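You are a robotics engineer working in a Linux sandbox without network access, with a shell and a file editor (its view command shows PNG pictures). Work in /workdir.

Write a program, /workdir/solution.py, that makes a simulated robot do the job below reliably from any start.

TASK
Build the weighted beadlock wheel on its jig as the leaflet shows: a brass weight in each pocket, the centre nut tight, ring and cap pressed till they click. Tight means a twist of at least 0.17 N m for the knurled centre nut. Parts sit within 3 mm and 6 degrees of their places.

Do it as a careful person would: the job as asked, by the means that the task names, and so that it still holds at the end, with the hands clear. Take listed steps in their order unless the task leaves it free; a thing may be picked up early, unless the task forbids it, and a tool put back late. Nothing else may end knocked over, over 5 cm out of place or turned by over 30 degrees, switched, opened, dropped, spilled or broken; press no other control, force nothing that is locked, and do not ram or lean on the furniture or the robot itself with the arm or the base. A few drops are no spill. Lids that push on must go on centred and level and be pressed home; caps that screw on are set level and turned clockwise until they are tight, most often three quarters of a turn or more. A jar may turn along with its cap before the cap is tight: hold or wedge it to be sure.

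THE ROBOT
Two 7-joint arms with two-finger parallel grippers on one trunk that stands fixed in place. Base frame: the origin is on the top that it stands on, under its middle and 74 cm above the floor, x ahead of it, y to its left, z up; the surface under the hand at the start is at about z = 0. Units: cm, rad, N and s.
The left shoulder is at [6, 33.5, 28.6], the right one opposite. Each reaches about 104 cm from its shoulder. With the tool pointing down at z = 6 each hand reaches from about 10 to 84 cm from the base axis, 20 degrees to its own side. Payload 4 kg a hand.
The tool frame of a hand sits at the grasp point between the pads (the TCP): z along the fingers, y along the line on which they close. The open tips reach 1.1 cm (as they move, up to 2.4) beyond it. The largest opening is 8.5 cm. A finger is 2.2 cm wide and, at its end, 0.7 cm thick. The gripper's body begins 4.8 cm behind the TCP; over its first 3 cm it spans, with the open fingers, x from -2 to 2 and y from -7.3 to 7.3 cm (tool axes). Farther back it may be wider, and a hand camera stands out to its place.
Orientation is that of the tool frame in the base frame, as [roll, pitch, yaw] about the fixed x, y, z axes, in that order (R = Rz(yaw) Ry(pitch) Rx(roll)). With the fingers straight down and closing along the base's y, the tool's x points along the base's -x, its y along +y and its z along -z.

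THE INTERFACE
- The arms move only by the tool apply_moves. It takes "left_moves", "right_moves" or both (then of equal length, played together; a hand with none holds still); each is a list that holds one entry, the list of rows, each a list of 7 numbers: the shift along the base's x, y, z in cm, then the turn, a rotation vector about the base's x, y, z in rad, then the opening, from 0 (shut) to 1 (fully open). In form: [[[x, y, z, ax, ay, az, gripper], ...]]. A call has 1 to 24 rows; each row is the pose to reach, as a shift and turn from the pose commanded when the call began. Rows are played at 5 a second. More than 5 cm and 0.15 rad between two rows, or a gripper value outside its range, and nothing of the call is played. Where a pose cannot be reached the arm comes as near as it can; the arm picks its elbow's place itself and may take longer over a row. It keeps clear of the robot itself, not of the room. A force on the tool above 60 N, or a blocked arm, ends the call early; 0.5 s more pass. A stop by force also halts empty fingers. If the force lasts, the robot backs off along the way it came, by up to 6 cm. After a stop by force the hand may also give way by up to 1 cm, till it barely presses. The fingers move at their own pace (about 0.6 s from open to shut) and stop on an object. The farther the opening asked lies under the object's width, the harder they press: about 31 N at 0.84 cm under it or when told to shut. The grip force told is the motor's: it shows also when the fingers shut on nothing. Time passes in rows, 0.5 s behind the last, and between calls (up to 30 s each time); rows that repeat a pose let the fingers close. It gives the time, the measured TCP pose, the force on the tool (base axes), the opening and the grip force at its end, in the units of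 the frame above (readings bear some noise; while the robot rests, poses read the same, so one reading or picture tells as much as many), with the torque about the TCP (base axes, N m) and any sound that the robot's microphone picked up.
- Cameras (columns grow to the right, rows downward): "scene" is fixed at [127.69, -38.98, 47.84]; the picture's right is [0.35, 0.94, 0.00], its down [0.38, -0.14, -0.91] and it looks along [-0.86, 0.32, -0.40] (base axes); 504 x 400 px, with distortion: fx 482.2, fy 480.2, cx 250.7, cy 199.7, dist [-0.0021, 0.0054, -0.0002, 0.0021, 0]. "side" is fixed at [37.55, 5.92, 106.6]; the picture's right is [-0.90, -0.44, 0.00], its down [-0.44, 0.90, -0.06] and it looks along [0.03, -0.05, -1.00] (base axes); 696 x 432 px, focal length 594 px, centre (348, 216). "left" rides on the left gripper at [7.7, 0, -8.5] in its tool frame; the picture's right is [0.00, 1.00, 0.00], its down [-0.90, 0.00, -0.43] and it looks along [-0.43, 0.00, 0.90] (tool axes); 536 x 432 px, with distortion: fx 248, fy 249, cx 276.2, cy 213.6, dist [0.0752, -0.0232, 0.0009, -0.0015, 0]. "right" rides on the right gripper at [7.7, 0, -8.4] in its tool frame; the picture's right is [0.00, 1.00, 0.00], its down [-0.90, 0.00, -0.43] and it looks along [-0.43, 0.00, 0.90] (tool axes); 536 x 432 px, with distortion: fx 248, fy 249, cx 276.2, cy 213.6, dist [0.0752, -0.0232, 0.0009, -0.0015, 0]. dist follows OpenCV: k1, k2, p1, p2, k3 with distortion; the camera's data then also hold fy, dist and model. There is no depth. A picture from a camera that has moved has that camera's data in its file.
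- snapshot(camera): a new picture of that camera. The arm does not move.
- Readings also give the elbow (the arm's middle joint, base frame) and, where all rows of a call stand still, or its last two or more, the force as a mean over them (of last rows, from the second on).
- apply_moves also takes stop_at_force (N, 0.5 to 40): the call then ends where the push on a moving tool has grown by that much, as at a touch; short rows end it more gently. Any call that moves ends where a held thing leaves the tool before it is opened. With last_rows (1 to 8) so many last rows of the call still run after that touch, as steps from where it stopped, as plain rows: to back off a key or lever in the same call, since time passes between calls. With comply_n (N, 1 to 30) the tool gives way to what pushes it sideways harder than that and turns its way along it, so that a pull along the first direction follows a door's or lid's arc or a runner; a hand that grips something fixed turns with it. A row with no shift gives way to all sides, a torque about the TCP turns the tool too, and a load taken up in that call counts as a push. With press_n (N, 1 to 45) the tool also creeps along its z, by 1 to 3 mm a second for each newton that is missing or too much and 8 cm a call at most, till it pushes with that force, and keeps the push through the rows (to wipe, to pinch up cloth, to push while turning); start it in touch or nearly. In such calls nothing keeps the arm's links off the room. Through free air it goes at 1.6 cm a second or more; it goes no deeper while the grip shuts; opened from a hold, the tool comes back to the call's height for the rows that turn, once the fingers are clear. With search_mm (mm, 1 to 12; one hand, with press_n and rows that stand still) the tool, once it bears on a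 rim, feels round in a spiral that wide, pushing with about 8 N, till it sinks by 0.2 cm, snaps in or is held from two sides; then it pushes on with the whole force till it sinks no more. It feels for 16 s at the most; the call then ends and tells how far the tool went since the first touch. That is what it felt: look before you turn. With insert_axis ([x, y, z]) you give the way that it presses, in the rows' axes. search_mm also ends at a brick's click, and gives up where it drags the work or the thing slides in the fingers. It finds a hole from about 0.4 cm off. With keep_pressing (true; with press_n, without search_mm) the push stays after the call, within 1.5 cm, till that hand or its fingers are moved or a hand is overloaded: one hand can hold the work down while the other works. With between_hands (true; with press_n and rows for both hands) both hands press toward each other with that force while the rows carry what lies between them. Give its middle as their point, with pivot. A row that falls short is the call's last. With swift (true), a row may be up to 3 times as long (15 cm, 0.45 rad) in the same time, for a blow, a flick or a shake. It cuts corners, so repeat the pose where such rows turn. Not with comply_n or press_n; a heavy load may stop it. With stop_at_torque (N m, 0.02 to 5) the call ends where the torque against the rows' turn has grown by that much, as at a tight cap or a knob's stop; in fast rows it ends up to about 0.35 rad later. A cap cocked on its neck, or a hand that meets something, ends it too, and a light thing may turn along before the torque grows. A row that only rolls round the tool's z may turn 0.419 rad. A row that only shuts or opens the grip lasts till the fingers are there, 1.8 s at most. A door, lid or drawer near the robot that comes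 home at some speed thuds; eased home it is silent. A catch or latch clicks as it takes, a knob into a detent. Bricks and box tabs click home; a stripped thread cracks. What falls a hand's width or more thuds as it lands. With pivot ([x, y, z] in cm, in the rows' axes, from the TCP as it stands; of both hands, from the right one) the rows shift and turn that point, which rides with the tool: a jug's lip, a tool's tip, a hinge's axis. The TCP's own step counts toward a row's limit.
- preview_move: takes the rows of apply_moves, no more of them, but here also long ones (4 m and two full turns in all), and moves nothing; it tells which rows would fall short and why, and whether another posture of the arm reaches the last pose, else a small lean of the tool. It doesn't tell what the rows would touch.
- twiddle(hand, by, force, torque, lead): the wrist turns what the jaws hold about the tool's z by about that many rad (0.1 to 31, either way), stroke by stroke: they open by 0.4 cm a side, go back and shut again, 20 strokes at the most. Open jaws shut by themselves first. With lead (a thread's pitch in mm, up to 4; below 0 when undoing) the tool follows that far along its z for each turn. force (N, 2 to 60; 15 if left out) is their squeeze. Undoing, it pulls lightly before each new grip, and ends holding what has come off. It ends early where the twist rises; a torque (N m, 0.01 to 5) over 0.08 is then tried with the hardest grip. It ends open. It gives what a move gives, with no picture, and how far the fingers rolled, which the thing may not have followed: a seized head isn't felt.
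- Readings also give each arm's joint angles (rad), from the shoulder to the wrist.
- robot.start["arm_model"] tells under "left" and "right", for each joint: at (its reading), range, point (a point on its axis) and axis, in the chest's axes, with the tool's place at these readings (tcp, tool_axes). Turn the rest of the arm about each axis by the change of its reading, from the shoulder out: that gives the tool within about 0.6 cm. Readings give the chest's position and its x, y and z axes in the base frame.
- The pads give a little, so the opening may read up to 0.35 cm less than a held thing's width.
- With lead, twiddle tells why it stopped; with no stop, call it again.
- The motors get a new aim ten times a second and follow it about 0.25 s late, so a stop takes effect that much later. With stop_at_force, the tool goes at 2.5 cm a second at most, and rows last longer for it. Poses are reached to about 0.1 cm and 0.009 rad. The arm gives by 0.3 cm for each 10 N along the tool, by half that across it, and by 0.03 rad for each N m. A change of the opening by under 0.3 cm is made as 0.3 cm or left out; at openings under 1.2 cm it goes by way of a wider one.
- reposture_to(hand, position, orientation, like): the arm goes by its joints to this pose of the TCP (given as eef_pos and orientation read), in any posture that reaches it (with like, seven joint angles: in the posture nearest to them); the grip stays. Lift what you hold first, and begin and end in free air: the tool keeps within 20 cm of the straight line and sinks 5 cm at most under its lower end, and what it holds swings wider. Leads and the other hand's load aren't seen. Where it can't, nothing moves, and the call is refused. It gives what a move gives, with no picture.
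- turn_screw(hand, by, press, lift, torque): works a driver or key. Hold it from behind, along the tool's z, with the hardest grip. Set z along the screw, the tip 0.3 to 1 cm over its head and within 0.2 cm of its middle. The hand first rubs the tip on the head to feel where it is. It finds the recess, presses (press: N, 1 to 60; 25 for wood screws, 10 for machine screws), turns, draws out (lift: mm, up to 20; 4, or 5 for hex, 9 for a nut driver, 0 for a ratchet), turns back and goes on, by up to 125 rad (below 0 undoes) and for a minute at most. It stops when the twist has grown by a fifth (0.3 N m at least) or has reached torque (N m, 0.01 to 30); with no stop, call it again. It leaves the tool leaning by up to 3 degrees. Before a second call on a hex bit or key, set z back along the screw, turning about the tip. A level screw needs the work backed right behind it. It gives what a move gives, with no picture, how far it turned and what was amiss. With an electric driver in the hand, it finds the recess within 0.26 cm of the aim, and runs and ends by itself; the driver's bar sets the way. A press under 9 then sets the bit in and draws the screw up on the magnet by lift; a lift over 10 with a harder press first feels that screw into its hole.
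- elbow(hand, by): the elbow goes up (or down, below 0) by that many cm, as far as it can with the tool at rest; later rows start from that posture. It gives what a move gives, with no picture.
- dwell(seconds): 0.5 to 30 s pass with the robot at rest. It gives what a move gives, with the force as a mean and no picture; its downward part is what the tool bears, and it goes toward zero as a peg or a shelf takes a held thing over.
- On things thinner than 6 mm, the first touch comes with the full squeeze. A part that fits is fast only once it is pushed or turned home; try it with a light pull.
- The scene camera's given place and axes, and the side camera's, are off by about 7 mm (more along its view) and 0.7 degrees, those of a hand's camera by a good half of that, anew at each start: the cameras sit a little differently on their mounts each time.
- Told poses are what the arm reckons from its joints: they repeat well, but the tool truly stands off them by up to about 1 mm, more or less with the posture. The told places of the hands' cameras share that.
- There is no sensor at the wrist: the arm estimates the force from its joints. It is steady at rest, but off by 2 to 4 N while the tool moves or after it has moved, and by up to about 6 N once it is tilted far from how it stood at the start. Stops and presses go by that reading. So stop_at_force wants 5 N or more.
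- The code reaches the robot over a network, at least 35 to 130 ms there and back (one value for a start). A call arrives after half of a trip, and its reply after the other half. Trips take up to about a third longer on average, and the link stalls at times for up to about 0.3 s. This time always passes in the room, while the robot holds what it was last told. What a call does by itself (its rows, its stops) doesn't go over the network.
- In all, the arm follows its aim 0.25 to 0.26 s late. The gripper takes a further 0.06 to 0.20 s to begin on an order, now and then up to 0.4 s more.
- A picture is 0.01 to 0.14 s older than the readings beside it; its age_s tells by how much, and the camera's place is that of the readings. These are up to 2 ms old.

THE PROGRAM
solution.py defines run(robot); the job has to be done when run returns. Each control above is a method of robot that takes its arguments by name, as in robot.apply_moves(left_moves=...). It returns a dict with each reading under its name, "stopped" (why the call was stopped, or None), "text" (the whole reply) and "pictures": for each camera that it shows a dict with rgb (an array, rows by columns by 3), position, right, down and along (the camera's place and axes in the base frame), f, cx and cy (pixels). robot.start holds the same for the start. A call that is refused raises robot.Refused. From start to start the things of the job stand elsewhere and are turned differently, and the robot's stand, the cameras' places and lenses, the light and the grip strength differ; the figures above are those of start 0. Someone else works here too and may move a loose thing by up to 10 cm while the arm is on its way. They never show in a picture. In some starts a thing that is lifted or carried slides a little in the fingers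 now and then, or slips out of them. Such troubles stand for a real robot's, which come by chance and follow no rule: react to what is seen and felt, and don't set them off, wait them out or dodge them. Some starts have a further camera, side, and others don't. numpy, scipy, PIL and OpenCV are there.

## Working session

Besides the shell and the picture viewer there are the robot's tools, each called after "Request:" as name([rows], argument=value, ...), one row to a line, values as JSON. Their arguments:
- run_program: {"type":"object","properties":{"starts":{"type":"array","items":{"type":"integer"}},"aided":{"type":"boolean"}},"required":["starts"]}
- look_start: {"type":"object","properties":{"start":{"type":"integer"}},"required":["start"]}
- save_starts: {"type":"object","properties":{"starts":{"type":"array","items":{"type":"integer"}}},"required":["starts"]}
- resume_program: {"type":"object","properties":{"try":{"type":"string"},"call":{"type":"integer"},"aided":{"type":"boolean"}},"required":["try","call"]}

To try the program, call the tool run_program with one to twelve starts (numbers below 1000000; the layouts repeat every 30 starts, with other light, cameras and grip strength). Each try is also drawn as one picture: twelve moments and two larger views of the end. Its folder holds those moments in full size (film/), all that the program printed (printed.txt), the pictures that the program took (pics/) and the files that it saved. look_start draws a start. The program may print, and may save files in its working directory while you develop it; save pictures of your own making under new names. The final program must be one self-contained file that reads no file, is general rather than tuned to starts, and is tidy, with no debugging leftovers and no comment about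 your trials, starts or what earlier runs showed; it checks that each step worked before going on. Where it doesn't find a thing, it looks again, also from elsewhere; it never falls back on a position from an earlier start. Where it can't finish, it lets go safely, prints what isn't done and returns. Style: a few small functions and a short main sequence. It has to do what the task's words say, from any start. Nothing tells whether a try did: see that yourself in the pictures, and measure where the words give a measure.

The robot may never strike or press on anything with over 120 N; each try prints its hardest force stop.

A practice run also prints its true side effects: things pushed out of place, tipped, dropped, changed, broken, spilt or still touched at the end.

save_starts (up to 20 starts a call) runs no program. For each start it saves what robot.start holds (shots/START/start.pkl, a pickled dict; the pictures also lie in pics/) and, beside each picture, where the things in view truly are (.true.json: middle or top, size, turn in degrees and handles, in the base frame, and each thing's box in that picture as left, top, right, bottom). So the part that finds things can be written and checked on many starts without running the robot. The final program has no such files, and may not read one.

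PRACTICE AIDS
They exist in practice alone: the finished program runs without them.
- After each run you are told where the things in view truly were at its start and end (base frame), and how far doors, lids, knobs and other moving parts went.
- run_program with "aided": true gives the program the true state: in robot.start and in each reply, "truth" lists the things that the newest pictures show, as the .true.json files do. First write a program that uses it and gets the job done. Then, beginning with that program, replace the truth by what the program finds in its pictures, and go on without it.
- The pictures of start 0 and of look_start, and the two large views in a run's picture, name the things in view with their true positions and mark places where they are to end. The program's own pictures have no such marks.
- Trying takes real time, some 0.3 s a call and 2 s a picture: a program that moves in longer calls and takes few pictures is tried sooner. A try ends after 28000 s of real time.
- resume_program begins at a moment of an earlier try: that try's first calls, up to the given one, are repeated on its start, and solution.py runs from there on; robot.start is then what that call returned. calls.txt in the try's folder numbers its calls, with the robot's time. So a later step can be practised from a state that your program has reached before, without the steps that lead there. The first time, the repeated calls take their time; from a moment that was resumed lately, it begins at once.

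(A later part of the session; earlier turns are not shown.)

View /workdir/pics/a.png

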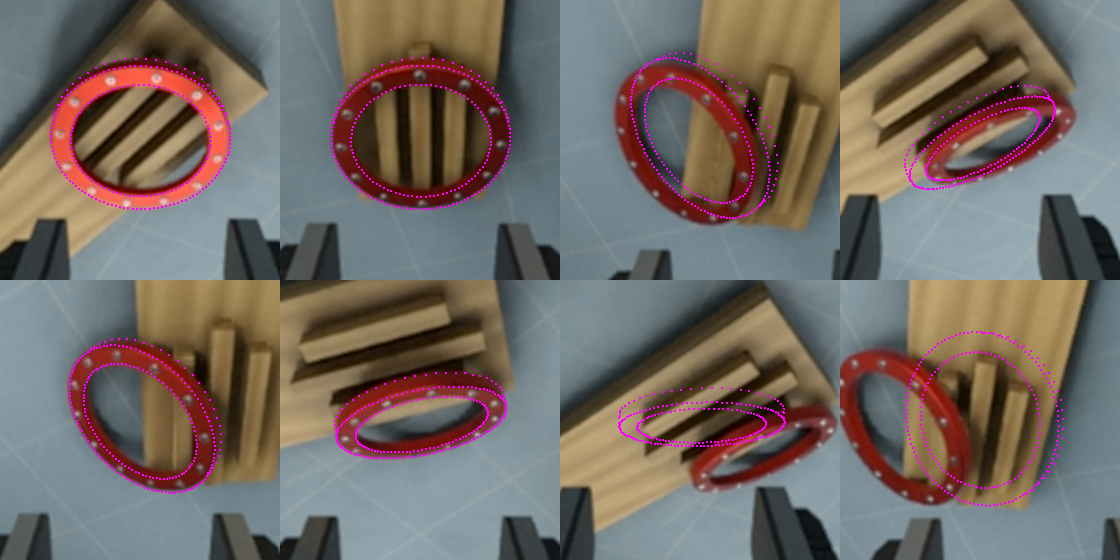

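```bash
cd /workdir && wc -l src/*.py && cat src/a_base.py
```

```text
  315 src/a_base.py
   88 src/b_view.py
   56 src/c_survey.py
  195 src/d_fit.py
  110 src/e_plan.py
  186 src/f_bench.py
  228 src/g_handle.py
  244 src/h_build.py
 1422 total
"""Builds the weighted beadlock wheel on its jig. Lengths are in cm, angles in rad, forces in N."""
from contextlib import suppress
from dataclasses import dataclass, field
from functools import cache, cached_property
from heapq import heapify, heappop, heappush
from itertools import islice, product

import cv2
import numpy as np
from scipy import ndimage
from scipy.optimize import least_squares
from scipy.spatial.distance import cdist
from scipy.spatial.transform import Rotation

UP = np.array([0.0, 0.0, 1.0])
FLAT = np.eye(3)[:2]
DIRECTIONS = np.arange(24) * np.pi / 12
FULL_OPENING = 8.5
CAMERA = np.array([7.7, 0, -8.5])  # in the tool's frame
UPPER_ARM, FOREARM, WRIST = 42.1, 31.4, 31.0  # the last from wrist to TCP
CLEAR_ROWS = 245  # picture rows above the fingers
COLOURS = 'mat', 'brass', 'wood', 'red', 'blue', 'dark', 'pale', 'glare'
EDGE = 1.0  # contrast of a faint edge
STATIONS = ((38, -1.0, (-2.0, 0, 2.0)), (38, -0.4, (2.2, 0, -2.2)),  # radius, swing, turns of the wrist
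            (38, 0.5, (-2.0, 1.6)), (60, -0.55, (1.6, -1.6)))
FOUND = 0.17  # the least quality of a fit that counts
SLIDES = np.arange(-40, 41) * 0.03
CELL = 0.25
GRID = np.stack(np.meshgrid(np.arange(-8, 96, CELL), np.arange(-72, 72, CELL), 0, indexing='ij'), -1)[:, :, 0]


@dataclass
class Part:
    colours: tuple      # the colours that it may show
    profile: list       # stacked tubes: inner radius, outer radius, bottom, top
    signs: list         # how it shows from above: colours, height, inner radius, outer radius
    width: float = 0.0  # between the pads
    tip: float = 0.0    # height of the fingertips over its underside
    floor: float = 0.1  # the lowest that a corner of a leaning finger may come
    seat: float = 0.0   # height of its underside in the wheel
    wall: float = 0.0   # how far off its axis it is gripped

    @property
    def radius(self):
        return max(tube[1] for tube in self.profile)

    @property
    def height(self):
        return max(tube[3] for tube in self.profile)


GREY = 'dark', 'pale'
PARTS = {
    'jig': Part(GREY, [(0, 4.8, 0, 0.8), (0, 1.6, 0.8, 3.0)],
                [(GREY, 0.8, 2, 4.5), (GREY, 2.6, 0, 1.5), (('mat',), 0.8, 5.2, 6)]),
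    'hub': Part(('blue',), [(0, 0.75, 0, 0.85), (0, 1.2, 0.85, 1.0), (0, 0.67, 1.0, 3.1), (0, 0.36, 3.1, 7.8)],
                [(('blue',), 0.8, 0, 0.7)], 1.4, 1.3, 1.2, 2.2),
    'disc': Part(('brass',), [(0.77, 2.47, 0.05, 0.69)], [(('brass',), 0.8, 1, 2.3)], 5.0, 0.15, 0.1, 3.3),
    'inner rim': Part(GREY, [(0.7, 2.82, 0.1, 0.36), (0.7, 2.32, 0.36, 1.76)],
                      [(('pale',), 0.8, 2.2, 2.7), (GREY, 1.6, 0, 2.2), (('mat',), 0, 3.5, 4.2)], 4.7, 0.7, 0.5, 4.0),
    'weight': Part(('brass',), [(0, 0.52, 0.03, 2.04), (0, 0.4, 2.04, 2.2)], [(('brass',), 1.6, 0, 0.4)], 1.1, 1.4, 0.1, 4.4),
    'plate': Part(('pale',), [(0.38, 2.3, 0.05, 0.28), (0.38, 0.77, 0.28, 1.1)],
                  [(('pale',), 0, 0.8, 2), (('mat',), 0, 2.6, 3)], 1.6, 0.45, 0.4, 6.6),
    'tyre': Part(GREY, [(2.41, 5.35, 0.03, 3.73)], [(('dark',), 3.8, 2.8, 5.2), (('mat',), 0, 7.5, 8.5)],
                 3.15, 2.75, 1.5, 4.4, 3.77),
    'outer rim': Part(GREY, [(1.92, 2.87, 0.45, 0.82), (1.92, 2.13, 0.82, 1.22), (0.39, 1.08, 0, 1.22)],
                      [(('pale',), 0.8, 2.2, 2.7), (GREY, 0.8, 0, 1), (('mat',), 0, 3.5, 4.2)], 5.7, 0.45, 0.1, 7.8),
    'ring': Part(('red',), [(2.22, 2.83, 0.05, 0.49)], [(('red',), (0, 2.6), 2.2, 2.85)], 5.7, 0.1, 0.1, 8.7),
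    'nut': Part(GREY, [(0.4, 1.14, 0.07, 1.08), (0.4, 0.74, 1.08, 1.53)],
                [(('dark',), 0.8, 0, 1), (('mat',), 0, 2, 2.6)], 2.4, 0.2, 0.1, 9.7),
    'cap': Part(('red',), [(0.85, 1.13, 0.06, 0.6), (0, 1.13, 0.6, 0.88), (0, 0.97, 0.88, 1.2)],
                [(('red',), 0.8, 0, 1), (('mat',), 0, 2, 2.6)], 2.3, 0.3, 0.1, 10.2),
}
ORDER = 'hub', 'disc', 'inner rim', *['weight'] * 6, 'plate', 'tyre', 'outer rim', 'ring', 'nut', 'cap'
SHAFT_TOP, BLOCK_TOP, REST_TOP = 10.0, 1.2, 2.2
# Parts that may topple: how far up their axis they are gripped then, and how far the hand may lean to set them down.
TOPPLING = {'hub': (2.3, -1.1, 0.75), 'weight': (1.2, -0.75, 0.62), 'nut': (0.65, -0.98, 0.66), 'cap': (0.6, -0.98, 0.66)}


@dataclass(eq=False)
class Thing:
    name: str
    position: np.ndarray  # the middle of its underside
    axis: np.ndarray = field(default_factory=UP.copy)
    quality: float = 0.0

    @property
    def part(self):
        return PARTS[self.name]

    @property
    def middle(self):
        return self.position + self.axis * self.part.height / 2

    @property
    def upright(self):
        return self.axis[2] > 0.99

    @property
    def reversed(self):
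        return Thing(self.name, self.position + self.axis * self.part.height, -self.axis, self.quality)

    @cached_property
    def frame(self):
        return Rotation.align_vectors([self.axis], [UP])[0].as_matrix()


class Failed(Exception):
    """A step did not work; it may be tried again."""


class Dropped(Failed):
    """A part fell, and has to be looked for."""


class Stuck(Exception):
    """The job cannot go on."""


# ---------------------------------------------------------------- geometry

def wrap(angle):
    return (angle + np.pi) % (2 * np.pi) - np.pi


def heading(angle):
    return np.stack([np.cos(angle), np.sin(angle), 0 * angle], -1)


def at_height(point, z):
    return np.array([point[0], point[1], z], float)


def apart(a, b):
    """Distance as seen from above."""
    return np.linalg.norm(np.asarray(a)[..., :2] - np.asarray(b)[..., :2], axis=-1)


def tool_axes(yaw, tilt=0.0):
    """Fingers down, the camera toward yaw, the wrist leaning toward the camera by tilt."""
    c, s, upright, leaning = np.cos(yaw), np.sin(yaw), np.cos(tilt), np.sin(tilt)
    return np.array([[c * upright, s, -c * leaning], [s * upright, -c, -s * leaning], [-leaning, 0, -upright]])


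def backed_off(position, axes, rise):
    return position + axes[:, 2] * rise / axes[2, 2]


def tip_reach(width):
    """How far the fingertips stand beyond the TCP at an opening."""
    return np.sqrt(32.66 - (width / 2 - 0.6) ** 2) - 3.3


# ---------------------------------------------------------------- the arms

class Arm:
    def __init__(self, robot, hand):
        self.robot, self.hand = robot, hand
        self.side = 1 if hand == 'left' else -1
        self.shoulder = np.array([6.0, 33.2 * self.side, 28.6])
        self.reading = robot.start
        self.asked = min(self.opening, FULL_OPENING)
        self.mount = np.zeros(6)
        self.jig = None   # where this arm's readings have the jig
        self.load = None  # the thing in the fingers, in the tool's frame
        self.sighted = None  # how it showed when it was taken
        self.trail = []  # the poses by which it came
        self.clicks = 0

    @property
    def position(self):
        return np.array(self.reading[self.hand + '_eef_pos'])

    @property
    def axes(self):
        return Rotation.from_euler('xyz', self.reading[self.hand + '_orientation']).as_matrix()

    @property
    def opening(self):
        return self.reading[self.hand + '_opening']

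    @property
    def joints(self):
        return self.reading[self.hand + '_joint angles']

    @property
    def yaw(self):
        return np.arctan2(self.axes[0, 1], -self.axes[1, 1])

    @property
    def tilt(self):
        return np.arcsin(-self.axes[2, 0])

    def outward(self, point):
        return np.arctan2(point[1] - self.shoulder[1], point[0] - self.shoulder[0])

    def station(self, radius, swing, z):
        """A point by its distance from the shoulder and its swing away from the other arm."""
        return at_height(self.shoulder + radius * heading(swing * self.side), z)

    def drawn_in(self, direction):
        """A pose high over everything on the table."""
        return at_height(self.shoulder + 39 * heading(direction), 35), direction, 0.0

    def told(self, words):
        return words in self.reading['text']

    def play(self, poses, **options):
        """Runs through the poses; tells whether the last one was reached."""
        for first in range(0, len(poses), 24):
            rows = [[*(p - self.position), *Rotation.from_matrix(axes @ self.axes.T).as_rotvec(),
                     self.asked / FULL_OPENING] for p, axes in poses[first:first + 24]]
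            self.reading = self.robot.apply_moves(**{self.hand + '_moves': [np.array(rows).tolist()]}, **options)
            self.clicks += self.told('snap')
            if self.load and self.told('left the tool'):
                name, self.load = self.load.name, None
                raise Dropped(f'the {name} slipped out of the fingers')
            if self.reading['stopped'] or self.told('out of reach'):
                return False
        return True

    def line(self, position, axes=None, step=4.0, **options):
        shift = position - self.position
        turn = Rotation.from_matrix((self.axes if axes is None else axes) @ self.axes.T).as_rotvec()
        rows = int(max(np.linalg.norm(shift) / step, np.linalg.norm(turn) / 0.12)) + 1
        return self.play([(self.position + t * shift, Rotation.from_rotvec(t * turn).as_matrix() @ self.axes)
                          for t in np.arange(1, rows + 1) / rows], **options)

    def route(self, goal, height=0.0, origin=None):
        """Poses that back off to a height, swing the wrist round the shoulder and come in along the fingers.

        Goal and origin are each a position, a yaw and a tilt."""
        def polar(place, yaw, tilt, height):
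            place = backed_off(place, tool_axes(yaw, tilt), max(height - place[2], 0))
            wrist = place - WRIST * tool_axes(yaw, tilt)[:, 2]
            return [apart(wrist, self.shoulder), self.outward(wrist), place[2], wrap(yaw - self.outward(wrist)), tilt]

        def pose(radius, swing, z, turn, tilt):
            axes = tool_axes(swing + turn, tilt)
            return at_height(self.shoulder + radius * heading(swing) + WRIST * axes[:, 2], z), axes

        roll = 0 if origin else -self.side * self.joints[6]
        origin = origin or (self.position, self.yaw, self.tilt)
        marks = np.array([polar(*origin, 0), polar(*origin, height), polar(*goal, height), polar(*goal, 0)])
        marks[:2, 3] = roll + wrap(marks[:2, 3] - roll)
        poses = [pose(*marks[0])]
        for begin, end in zip(marks, marks[1:]):
            d = abs(end - begin)
            length = np.linalg.norm([d[0], d[1] * max(begin[0], end[0]), d[2]])
            length += WRIST * np.hypot(d[4], (d[1] + d[3]) * max(abs(begin[4]), abs(end[4])))
            rows = int(np.ceil(max(length / 3, np.hypot(d[1] + d[3], d[4]) / 0.13)))
            poses += [pose(*mark) for mark in np.linspace(begin, end, rows + 1)[1:]]
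        return poses

    def settle(self, position, axes):
        """Goes to a pose nearby as exactly as the arm can."""
        self.line(position, axes)
        for _ in range(2):
            if np.linalg.norm(position - self.position) > 0.04:
                self.line(0.3 * self.position + 0.7 * position, axes)

    def feel(self, position, axes=None, step=0.25):
        """Goes slowly and stops at a touch; tells whether the way was free."""
        return self.line(position, axes, step, stop_at_force=6)

    def press(self, force, rows=8, **options):
        self.play([(self.position, self.axes)] * rows, press_n=force, **options)

    def back_off(self, rise):
        self.line(backed_off(self.position, self.axes, rise), step=2)

    def rise_to(self, z):
        for _ in range(3):
            if self.position[2] < z - 0.3:
                self.line(at_height(self.position, z), step=1.5)

    def retrace(self):
        """Goes back the way that it came."""
        if self.trail:
            last = np.argmin([np.linalg.norm(place - self.position) for place, _ in self.trail])
            self.line(*self.trail[last], step=2)
            self.play(self.trail[last::-1])

    def unfold(self):
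        """Brings an arm whose shoulder is turned over backward into the usual posture."""
        if self.joints[1] < -0.1 or abs(self.joints[0]) > 1.7:
            self.rise_to(36)
            place = self.station(38, -0.2, 38)
            orientation = Rotation.from_matrix(tool_axes(self.outward(place))).as_euler('xyz')
            self.reading = self.robot.reposture_to(hand=self.hand, position=place.tolist(),
                                                   orientation=orientation.tolist(), like=[0.2, 0.3, 0, 1.3, 0, 1.5, 0])

    @property
    def held(self):
        """The load as it stands in the room."""
        return Thing(self.load.name, self.position + self.axes @ self.load.position, self.axes @ self.load.axis)

    def over(self, point):
        """How far the load stands over a point; the readings leave out that the arm gives under a push."""
        return self.held.position[2] + 0.02 * self.reading[self.hand + '_wrist_force'][2] - point[2]

    def take_in(self, thing):
        self.load = Thing(thing.name, (thing.position - self.position) @ self.axes, thing.axis @ self.axes)

    def let_go(self, gap=0.9):
        self.load = None
        self.open_to(self.opening + gap)

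    def open_to(self, width):
        self.asked = float(np.clip(width, 0, FULL_OPENING))
        self.play([(self.position, self.axes)])

    def look(self):
        return View(self.robot.snapshot(camera=self.hand)['pictures'][self.hand], self)
```

```bash
cd /workdir && cat src/b_view.py src/c_survey.py
```

```text
# ---------------------------------------------------------------- pictures

class View:
    """A hand camera's picture with the place that it was taken from."""

    def __init__(self, picture, arm):
        self.picture, self.arm = picture, arm
        self.rgb, self.known = picture['rgb'], {}
        self.hand = arm.position, arm.axes, arm.opening
        self.correct(arm.mount)

    def correct(self, mount):
        """Applies the shift and turn by which the camera sits off its told place."""
        axes = np.array([self.picture[name] for name in ('right', 'down', 'along')]).T
        self.eye = self.picture['position'] + axes @ mount[:3]
        self.axes = axes @ Rotation.from_rotvec(mount[3:]).as_matrix()
        return self

    def project(self, points):
        lens = self.picture
        local = (points - self.eye) @ self.axes
        x, y = (local[..., i] / np.maximum(local[..., 2], 1e-3) for i in (0, 1))
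        k1, k2, p1, p2, k3 = lens.get('dist', np.zeros(5))
        r2 = np.minimum(x * x + y * y, 2.5)
        gain = 1 + r2 * (k1 + r2 * (k2 + r2 * k3))
        column = lens['f'] * (x * gain + 2 * p1 * x * y + p2 * (r2 + 2 * x * x)) + lens['cx']
        row = lens.get('fy', lens['f']) * (y * gain + p1 * (r2 + 2 * y * y) + 2 * p2 * x * y) + lens['cy']
        return np.clip(np.stack([column, row], -1), -1e4, 1e4)

    def sample(self, image, pixels):
        flat = pixels.reshape(-1, pixels.shape[-2], 2).astype(np.float32)
        values = cv2.remap(np.asarray(image, np.float32), flat, None, cv2.INTER_LINEAR)
        return values.reshape(pixels.shape[:-1] + image.shape[2:])

    def blurred(self, width):
        return cv2.GaussianBlur(self.rgb.astype(np.float32), (0, 0), width)

    @cached_property
    def tone(self):
        return np.sqrt(self.blurred(0.7) + 4)

    @cached_property
    def colours(self):
        """How well each pixel suits each of COLOURS, judged against the blue of the mat."""
        log = np.log(self.blurred(0.6) + 8)
        top = log[:CLEAR_ROWS:3, ::3].reshape(-1, 3)
        top = top[top.mean(1) >= min(4.2, np.median(top.mean(1)))]
        blueness = top[:, 2] - top[:, 0]
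        matlike = abs(blueness - np.percentile(blueness, 85, method='lower')) < 0.1
        r, g, b = np.moveaxis(log - np.median(top[matlike], 0), -1, 0)
        warmth, light = r - b, (r + g + b) / 3
        brass = ramp(g - b - 1.5 * (r - g), 0.03, 0.18) * ramp(warmth, 0.35, 0.6)
        red = ramp(r - g, 0.5, 0.8)
        wood = ramp(warmth, 0.55, 0.75) * (1 - brass) * (1 - red)
        blue = ramp(warmth, -0.25, -0.6)
        mat = ramp(abs(warmth), 0.16, 0.09) * ramp(light, -1.0, -0.7)
        grey = ramp(warmth, 0.6, 0.45) * (1 - blue) * (1 - mat) * (1 - brass)
        glare = ramp(self.rgb.min(-1), 180.0, 220.0) * ramp(self.rgb[..., 0], 235.0, 250.0)
        maps = mat, brass, wood, red, blue, grey * ramp(light, -0.3, -0.6), grey * ramp(light, -0.6, -0.3), glare
        return dict(zip(COLOURS, (m.astype(np.float16) for m in maps)))

    def suits(self, colours):
        """How well each pixel may belong to a thing of these colours; glare may lie on anything."""
        if colours not in self.known:
            suits = sum(self.colours[name].astype(np.float32) for name in colours)
            self.known[colours] = np.maximum(suits, self.colours['glare'])
        return self.known[colours]


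def ramp(values, zero, one):
    return np.clip((values - zero) / (one - zero), 0, 1)


def overlay(views, grid, z):
    """The views' mean opinion on the colour at each grid point, were it at height z."""
    points = (grid + z * UP).astype(np.float32)
    sums, total = dict.fromkeys(COLOURS, 0), 1e-3
    for view in views:
        pixels = view.project(points)
        ray = points - view.eye
        weight = (abs(ray[..., 2]) / 40) * (1600 / (ray * ray).sum(-1)) ** 1.5
        weight *= view.sample(np.ones_like(view.rgb[:CLEAR_ROWS, :, 0]), pixels) > 0.99
        total = total + weight
        for name in COLOURS:
            sums[name] = sums[name] + weight * view.sample(view.colours[name], pixels)
    return {name: (sums[name] / (total + 0.3 * (name != 'mat'))).astype(np.float32) for name in COLOURS}


# ---------------------------------------------------------------- the table as a whole

def ring_mean(image, inner, outer):
    steps = np.arange(-int(outer / CELL), int(outer / CELL) + 1) * CELL
    radius = np.hypot(*np.meshgrid(steps, steps))
    kernel = ((radius >= inner) & (radius <= outer)).astype(np.float32)
    return cv2.filter2D(image, -1, kernel / kernel.sum())


def clearing(free):
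    """Each cell's distance from the nearest cell that is not free."""
    return ndimage.distance_transform_edt(free) * CELL


def cell(points):
    index = np.rint((np.asarray(points)[..., :2] - GRID[0, 0, :2]) / CELL).astype(int)
    return tuple(np.moveaxis(np.clip(index, 0, np.array(GRID.shape[:2]) - 1), -1, 0))


class Survey:
    """What a set of views from high up shows: the mat, the wood, what stands tall, likely places of parts."""

    def __init__(self, views, heights=(0, 0.8, 1.6, 2.6, 3.8)):
        self.layers = {z: overlay(views, GRID, z) for z in heights}
        self.mat = self.layers[0]['mat'] > 0.3
        robot = (apart(GRID, [0, 0]) < 5.8) | (apart(abs(GRID), [6, 33.2]) < 5.2) | (GRID[..., 0] < -3)
        self.tall = (clearing(clearing(~self.mat) <= 8) < 11.5) & ~self.mat
        self.table = ~self.tall & ~robot

    @property
    def wood(self):
        return self.table & (self.layers[0.8]['wood'] + self.layers[1.6]['wood'] > 0.8)

    def shows_mat(self, place):
        return self.mat[apart(GRID, place) < 8].mean() > 0.4

    def likeness(self, signs):
        score = self.table.astype(np.float32)
        for colours, heights, inner, outer in signs:
            score *= np.max([ring_mean(sum(self.layers[z][colour] for colour in colours), inner, outer)
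                             for z in np.atleast_1d(heights)], 0)
        return score

    def candidates(self, name, count, taken):
        """The likeliest places of a part, away from the things that are accounted for."""
        score, found = self.likeness(PARTS[name].signs), []
        for thing in taken:
            if thing.name != 'jig' or PARTS[name].colours[0] in GREY:
                score[apart(GRID, thing.position) < thing.part.radius + 0.4 * PARTS[name].radius] = 0
        while len(found) < count and score.max() > 0.12:
            best = np.unravel_index(score.argmax(), score.shape)
            found.append(Thing(name, GRID[best] + 2.2 * UP * (name == 'ring'), quality=float(score[best])))
            score[apart(GRID, GRID[best]) < PARTS[name].radius + 1] = 0
        return found
```

```bash
cd /workdir && cat src/d_fit.py src/e_plan.py
```

```text
# ---------------------------------------------------------------- fitting a part's shape to close views

def circle(radius, z, spacing):
    count = int(np.clip(2 * np.pi * radius / spacing, 6, 160))
    angles = np.arange(count) * 2 * np.pi / count
    return radius * heading(angles) + z * UP, heading(angles + np.pi / 2)


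def in_sight(thing, view, local):
    """Which points of a thing neither it nor the fingers hide from the camera."""
    eye = (view.eye - thing.position) @ thing.frame
    rays = (eye - local) / np.linalg.norm(eye - local, axis=1, keepdims=True)
    path = local[:, None] + rays[:, None] * np.geomspace(0.1, 7, 45)[:, None]
    radius, z = np.hypot(path[..., 0], path[..., 1]), path[..., 2]
    position, axes, opening = view.hand
    hidden = hand_gap(thing.position + path @ thing.frame.T, position, axes, hand_boxes(opening)[:3]) < -0.02
    for inner, outer, bottom, top in thing.part.profile:
        hidden |= (radius >= inner + 0.02 * (inner > 0)) & (radius < outer - 0.02) & (z > bottom) & (z < top)
    pixels = view.project(thing.position + local @ thing.frame.T)
    return ~hidden.any(1) & (pixels > 4).all(1) & (pixels < np.array(view.rgb.shape[1::-1]) - 5).all(1)


def outline(thing, view):
    """The edges of a thing that a view should show: points from its position, and their normals in the picture."""
    eye = (view.eye - thing.position) @ thing.frame
    lines = []
    for inner, outer, bottom, top in thing.part.profile:
        near, far = (top, bottom) if eye[2] > top else (bottom, top)
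        lines += [circle(outer, near, 0.15), circle(outer, far, 0.3)] + [circle(inner, near, 0.15)] * (inner > 0)
        if np.hypot(*eye[:2]) > 2 * outer:
            z = np.arange(bottom + 0.15, top - 0.1, 0.15)[:, None]
            for turn in np.array([-1, 1]) * np.arccos(outer / np.hypot(*eye[:2])):
                lines.append((outer * heading(np.arctan2(eye[1], eye[0]) + turn) + z * UP, 0 * z + UP))
    local, tangents = map(np.vstack, zip(*lines))
    seen = in_sight(thing, view, local)
    points, tangents = local[seen] @ thing.frame.T, tangents[seen] @ thing.frame.T
    along = view.project(thing.position + points + 0.05 * tangents) - view.project(thing.position + points)
    return points, along[:, ::-1] * [1, -1] / (np.linalg.norm(along, axis=1, keepdims=True) + 1e-9)


def skin(thing, view):
    """Points on the faces of a thing that a view should show, from its position."""
    local = np.vstack([circle(radius, z, 0.4)[0] for inner, outer, bottom, top in thing.part.profile
                       for radius, z in [*product([(inner + outer) / 2], (bottom, top)), (outer, (bottom + top) / 2)]])
    return local[in_sight(thing, view, local)] @ thing.frame.T


def contrast(view, pixels, normals):
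    """How much more the picture changes across an edge than along it."""
    def change(step):
        return np.linalg.norm(view.sample(view.tone, pixels + step) - view.sample(view.tone, pixels - step), axis=-1)
    return np.maximum(change(normals) - change(normals[..., ::-1] * [1, -1]), 0)


def nearest_edges(view, points, normals, reach):
    """For each point the strongest edge within reach pixels, and its strength."""
    steps = np.arange(-reach, reach + 0.01, 0.25)
    pixels = view.project(points)
    strength = contrast(view, pixels[:, None] + normals[:, None] * steps[:, None], normals[:, None])
    strength = ndimage.gaussian_filter1d(strength, 1.5, axis=1)
    peak = np.clip(strength.argmax(1), 1, len(steps) - 2)
    before, top, after = (strength[np.arange(len(peak)), peak + i] for i in (-1, 0, 1))
    offset = steps[peak] + 0.125 * np.clip((after - before) / (2 * top - before - after + 1e-9), -2, 2)
    return pixels + normals * offset[:, None], top * (top >= np.maximum(before, after))


def match(thing, views, shifts):
    """How well edges and colour agree with the views, for each of some shifts of a thing."""
    edges, hues = [np.zeros((len(shifts), 1))], [np.zeros((len(shifts), 1))]
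    origins = (thing.position + shifts)[:, None]
    for view in views:
        (points, normals), faces = outline(thing, view), skin(thing, view)
        if len(points) and len(faces):
            strength = contrast(view, view.project(origins + points), normals)
            edges.append(strength / (strength + EDGE))
            hues.append(view.sample(view.suits(thing.part.colours), view.project(origins + faces)))
    return np.hstack(edges).mean(1) * np.hstack(hues).mean(1)


def sweep(thing, views, steps, span):
    """The best fitting pose on a grid of shifts round a thing."""
    counts = [np.arange(-int(s / 0.12), int(s / 0.12) + 1) * 0.12 for s in span]
    shifts = np.stack(np.meshgrid(*counts), -1).reshape(-1, len(span)) @ np.array(steps)
    score = match(thing, views, shifts)
    return Thing(thing.name, thing.position + shifts[score.argmax()], thing.axis, score.max())


def refine(thing, views, shifts, turns=()):
    """Draws a thing's outline onto the edges nearby, by the given shifts and turns about its middle."""
    shifts, turns = np.reshape(shifts, (-1, 3)), np.reshape(turns, (-1, 3))

    def moved(x, points):
        turn = Rotation.from_rotvec(x[len(shifts):] @ turns / 2)
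        return thing.middle + x[:len(shifts)] @ shifts + turn.apply(points - thing.middle)

    def errors(x):
        return np.concatenate([x] + [((view.project(moved(x, points)) - pixels) * normals).sum(1) * trust
                                     for view, points, normals, pixels, trust in pairs])

    for reach in (2.5, 1.5, 1.5):
        pairs = []
        for view in views:
            points, normals = outline(thing, view)
            if len(points):
                pixels, strength = nearest_edges(view, thing.position + points, normals, reach)
                pairs.append((view, thing.position + points, normals, pixels, strength / (strength + EDGE)))
        x = least_squares(errors, np.zeros(len(shifts) + len(turns)), loss='soft_l1', f_scale=0.2).x
        position, ahead = moved(x, np.array([thing.position, thing.position + thing.axis]))
        thing = Thing(thing.name, position, ahead - position)
    thing.quality = match(thing, views, np.zeros((1, 3)))[0]
    return thing


def lying(thing, direction):
    """A part on its side, round the same place; the hub rests on its flange and its tip."""
    part = thing.part
    if thing.name == 'hub':
        axis = np.cos(0.115) * heading(direction) - np.sin(0.115) * UP
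        return Thing('hub', at_height(thing.position, 1.32) - 1.2 * axis * [1, 1, 0], axis)
    return Thing(thing.name, at_height(thing.middle, part.radius) - part.height / 2 * heading(direction), heading(direction))


def crispness(thing, views):
    """How much of a thing's outline lies right on the crest of an edge."""
    strength = np.concatenate([nearest_edges(view, thing.position + points, normals, 1.25)[1]
                               for view in views for points, normals in [outline(thing, view)] if len(points)] + [[0]])
    return np.mean(strength / (strength + EDGE))


def usual_poses(guess, jig):
    """How a part may stand or lie at a place; one that fell over the shaft may hang anywhere above its seat."""
    name, away = guess.name, apart(guess.position, jig)
    if away < 1:
        return [Thing(name, at_height(jig, guess.part.seat + z)) for z in np.arange(0, 2.6, 0.2)]
    names = ['inner rim', 'outer rim'] if name.endswith('rim') else [name]
    levels = {'weight': [0, 0.8, BLOCK_TOP], 'ring': [0, REST_TOP]}.get(name, [0, 0.8] if away < 5.5 else [0])
    return [Thing(name, at_height(guess.position, z)) for name in names for z in levels] + [
        lying(guess, direction) for direction in DIRECTIONS if name in TOPPLING]


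def odd_poses(guess):
    """How a flat part may lie on top of something, or lean against it."""
    return [Thing(guess.name, at_height(guess.position, z)) for z in np.arange(0.6, 2.5, 0.3)] + [
        Thing(guess.name, at_height(guess.position, guess.part.radius * np.sin(tilt)),
              np.cos(tilt) * UP + np.sin(tilt) * heading(direction))
        for tilt, direction in product((0.17, 0.32, 0.47, 0.62), DIRECTIONS)]


def best_of(poses, views, count=1):
    return sorted((sweep(pose, views, FLAT, (1.2, 1.2)) for pose in poses), key=lambda thing: -thing.quality)[:count]


def recognise(guess, views, jig):
    """The part and pose that best explain close views of a place."""
    thing, = best_of(best_of(usual_poses(guess, jig), views), views)
    turns = () if thing.upright else UP
    thing = refine(thing, views, FLAT, turns)
    if thing.name in ('nut', 'cap'):
        other = refine(thing.reversed, views, FLAT, turns)
        expected = {t: t.upright or t.axis[:2] @ guess.axis[:2] > 0.7 for t in (thing, other)}
        return max(expected, key=lambda t: crispness(t, views) * (1 + 0.14 * expected[t]))
    return thing


def recognise_odd(guess, views):
    """As recognise, for a flat part that fell or was pushed onto something."""
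    things = [refine(pose, views, np.eye(3), FLAT) for pose in best_of(odd_poses(guess), views, 4)]
    thing = max(things, key=lambda thing: thing.quality)
    return refine(Thing(thing.name, thing.position), views, np.eye(3)) if thing.upright else thing


def calibrate(arm, views, jig):
    """Finds how the hand's camera sits, and where this arm has the jig, from the far rim of the jig's base."""
    rim, tangents = circle(4.82, 0.6, 0.25)

    def errors(x):
        return np.concatenate([x[:3] * 0.75, x[3:6] * 40] + [
            ((view.correct(x[:6]).project(at_height(x[6:], 0) + points) - pixels) * normals).sum(1)
            for view, points, normals, pixels in pairs])

    x = np.r_[arm.mount, jig[:2]]
    for reach in (16, 10, 6, 3, 2):
        pairs, centre = [], at_height(x[6:], 0)
        for view in views:
            pixels = view.correct(x[:6]).project(centre + rim)
            normals = (view.project(centre + rim + 0.05 * tangents) - pixels)[:, ::-1] * [1, -1]
            normals /= np.linalg.norm(normals, axis=1, keepdims=True) + 1e-9
            pixels, strength = nearest_edges(view, centre + rim, normals, reach)
            use = (strength > EDGE / 2) & (((view.eye - centre - rim) * rim)[:, :2].sum(1) < 0)
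            use &= in_sight(Thing('jig', centre), view, rim + 0.2 * UP)
            pairs.append((view, rim[use], normals[use], pixels[use]))
        x = least_squares(errors, x, loss='soft_l1', f_scale=0.3, x_scale=[1, 1, 1, 0.05, 0.05, 0.05, 1, 1]).x
    return x[:6], at_height(x[6:], 0), np.median(abs(errors(x)))


# ---------------------------------------------------------------- keeping clear

def hand_boxes(opening):
    """The hand as boxes that run on backward from their ends: x from, x to, |y| from, |y| to, z of the end."""
    half, tip = opening / 2, tip_reach(opening)
    return [(-1.1, 1.1, half, half + 0.7, tip), (-1.1, 1.1, half, half + 1.3, tip - 0.6),
            (-2, 2, half, half + 3, tip - 3.7), (-2, 2, 0, 7.3, -4.8), (-4.6, 4.6, 0, 4.6, -7.8),
            (0, 10, 0, 2.5, -6.5), (-6.5, 0, 0, 3, -12), (-9, 9, 0, 4.6, -17)]


def hand_gap(points, position, axes, boxes):
    x, y, z = np.moveaxis((points - position) @ axes, -1, 0)
    gaps = []
    for back, front, inner, outer, end in boxes:
        out = np.array([np.maximum(back - x, x - front), np.maximum(inner - abs(y), abs(y) - outer), z - end])
        gaps.append(np.linalg.norm(np.maximum(out, 0), axis=0) + np.minimum(out.max(0), 0))
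    return np.min(gaps, 0)


def balls(points, radius):
    return np.c_[points, np.full(len(points), radius)]


def balls_of(thing):
    """A thing as small balls: x, y, z, radius."""
    local = np.vstack([circle(radius, z, 0.3)[0] for inner, outer, bottom, top in thing.part.profile
                       for radius, z in [(r, top) for r in np.arange(outer, inner, -0.8)]
                       + [(outer, z) for z in np.arange(bottom, top, 0.7)]])
    return balls(thing.position + local @ thing.frame.T, 0)


def robot_balls():
    """The mast with its foot and plate, and the two arms' columns."""
    foot = np.vstack([circle(4.2, z, 0.6)[0] for z in (1, 2, 3.2)] + [circle(3.3, z, 0.6)[0] for z in (5, 7)])
    plate = np.array([[x, y, 9.5] for x in np.arange(-9, 6.6, 0.7) for y in np.linspace(-1.8, 1.8, 7)])
    pole = np.linspace([0, 0, 10], [-15, 0, 70], 40)
    columns = np.vstack([np.linspace([6, y, 0], [6, y, 22], 15) for y in (-33.2, 33.2)])
    return np.vstack([balls(foot, 1), balls(plate, 1.3), balls(pole, 2), balls(columns, 4.9)])


def scenery_balls(survey, jig):
    """The wooden pieces, and what stands tall as a slope that rises away from the jig like the leaflet."""
    cells = GRID[::4, ::4][survey.tall[::4, ::4]]
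    toward = (jig - cells) / np.linalg.norm(jig - cells, axis=1, keepdims=True)
    depth = sum(survey.tall[cell(cells + toward * step)] for step in range(16))
    pieces, count = ndimage.label(ndimage.binary_fill_holes(survey.wood))
    broad = ndimage.maximum(clearing(pieces > 0), pieces, np.arange(count + 1)) > 3.1
    tops = GRID + np.where(broad[pieces], BLOCK_TOP, REST_TOP)[..., None] * UP
    wood = tops[::2, ::2][ndimage.binary_opening(pieces > 0, iterations=2)[::2, ::2]]
    return np.vstack([balls(cells + 1.7 * depth[:, None] * UP, 0.5), balls(wood - 0.3 * UP, 0.3)])


def links(arm, position, axes):
    """Shoulder, elbow and wrist for a pose of the hand, and how far the arm is from the end of its easy reach."""
    wrist = position - WRIST * axes[:, 2]
    span = np.linalg.norm(wrist - arm.shoulder)
    along, hinge = (wrist - arm.shoulder) / span, heading(arm.outward(wrist) + np.pi / 2)
    share = min((UPPER_ARM ** 2 - FOREARM ** 2 + span ** 2) / (2 * span), UPPER_ARM)
    elbow = arm.shoulder + share * along + np.sqrt(UPPER_ARM ** 2 - share ** 2) * np.cross(along, hinge)
    ahead = (elbow - arm.shoulder) @ heading(arm.outward(wrist))
    bend = np.cross(wrist - elbow, axes[:, 2])
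    twist = np.arctan2(np.linalg.norm(np.cross(bend, hinge)), bend @ hinge)
    roll = np.arctan2(bend @ axes[:, 0], -bend @ axes[:, 1])
    kink = np.arctan2(np.linalg.norm(bend), (wrist - elbow) @ axes[:, 2])
    ease = (apart(wrist, arm.shoulder) - 25.6, 71.5 - span, ahead / 2 - 3,
            3.3 * (1.15 - twist), 6 * (1.85 - kink), 1.25 * (2.5 - abs(roll)))
    return (arm.shoulder, elbow, wrist), min(ease)


def link_points(joints):
    return np.vstack([np.linspace(a, b, 9)[1:] for a, b in zip(joints, joints[1:])])


def room(arm, position, axes, opening, obstacles, load=None, slack=0.0):
    """The least gap that hand, load and arm leave to table and obstacles, up to 3 cm; -9 if out of reach."""
    (joints, ease), boxes = links(arm, position, axes), hand_boxes(opening)
    if ease < -slack:
        return -9.0
    near = obstacles[apart(obstacles, position - 8 * axes[:, 2]) < 20]
    high = obstacles[(obstacles[:, 2] > 15) & (apart(obstacles, arm.shoulder) > 1)][::2]
    gaps = [hand_gap(near[:, :3], position, axes, boxes) - near[:, 3],
            cdist(link_points(joints), high[:, :3]) - high[:, 3] - 5,
            [2 * (position[2] + axes[2] @ [x, 0, box[4]]) - 0.3 for box in boxes[2:] for x in box[:2]]]
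    if load:
        body = balls_of(Thing(load.name, position + axes @ load.position, axes @ load.axis))[::5]
        gaps.append(cdist(body[:, :3], near[:, :3]) - near[:, 3])
    return min(np.min(gap, initial=3) for gap in gaps)


def sees(position, axes, thing, obstacles):
    """Whether nothing stands between the hand's camera and a thing."""
    ray, away = np.linspace(position + axes @ CAMERA, thing.middle, 50), apart(obstacles, thing.middle)
    high = obstacles[(obstacles[:, 2] > thing.middle[2] + 2) & (away > thing.part.radius + 0.2) & (away < 25)]
    return (cdist(ray, high[:, :3]) > high[:, 3] + 0.4).all()


def clear_route(arm, goal, obstacles, opening, origin=None):
    """The lowest route that keeps clear, but for where it leaves or nears a tight place; None if there is none."""
    def gap(pose):
        return room(arm, *pose, opening, obstacles, arm.load, slack)

    routes = [arm.route(goal, height, origin) for height in (0, 9, 12, 15, 19, 23, 28, 35)]
    slack = max(1, 0.3 - links(arm, *routes[0][0])[1])
    first, last = gap(routes[0][0]), gap(routes[0][-1])
    for margin, poses in product((1.4, 0.8), routes):
        rising = 0.2 * np.arange(len(poses)) - 0.3
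        needed = np.minimum(np.minimum(first + rising, last + rising[::-1]), margin)
        if all(gap(poses[i]) > needed[i] for i in np.argsort(np.arange(len(poses)) * 0.618 % 1)):
            return poses
```

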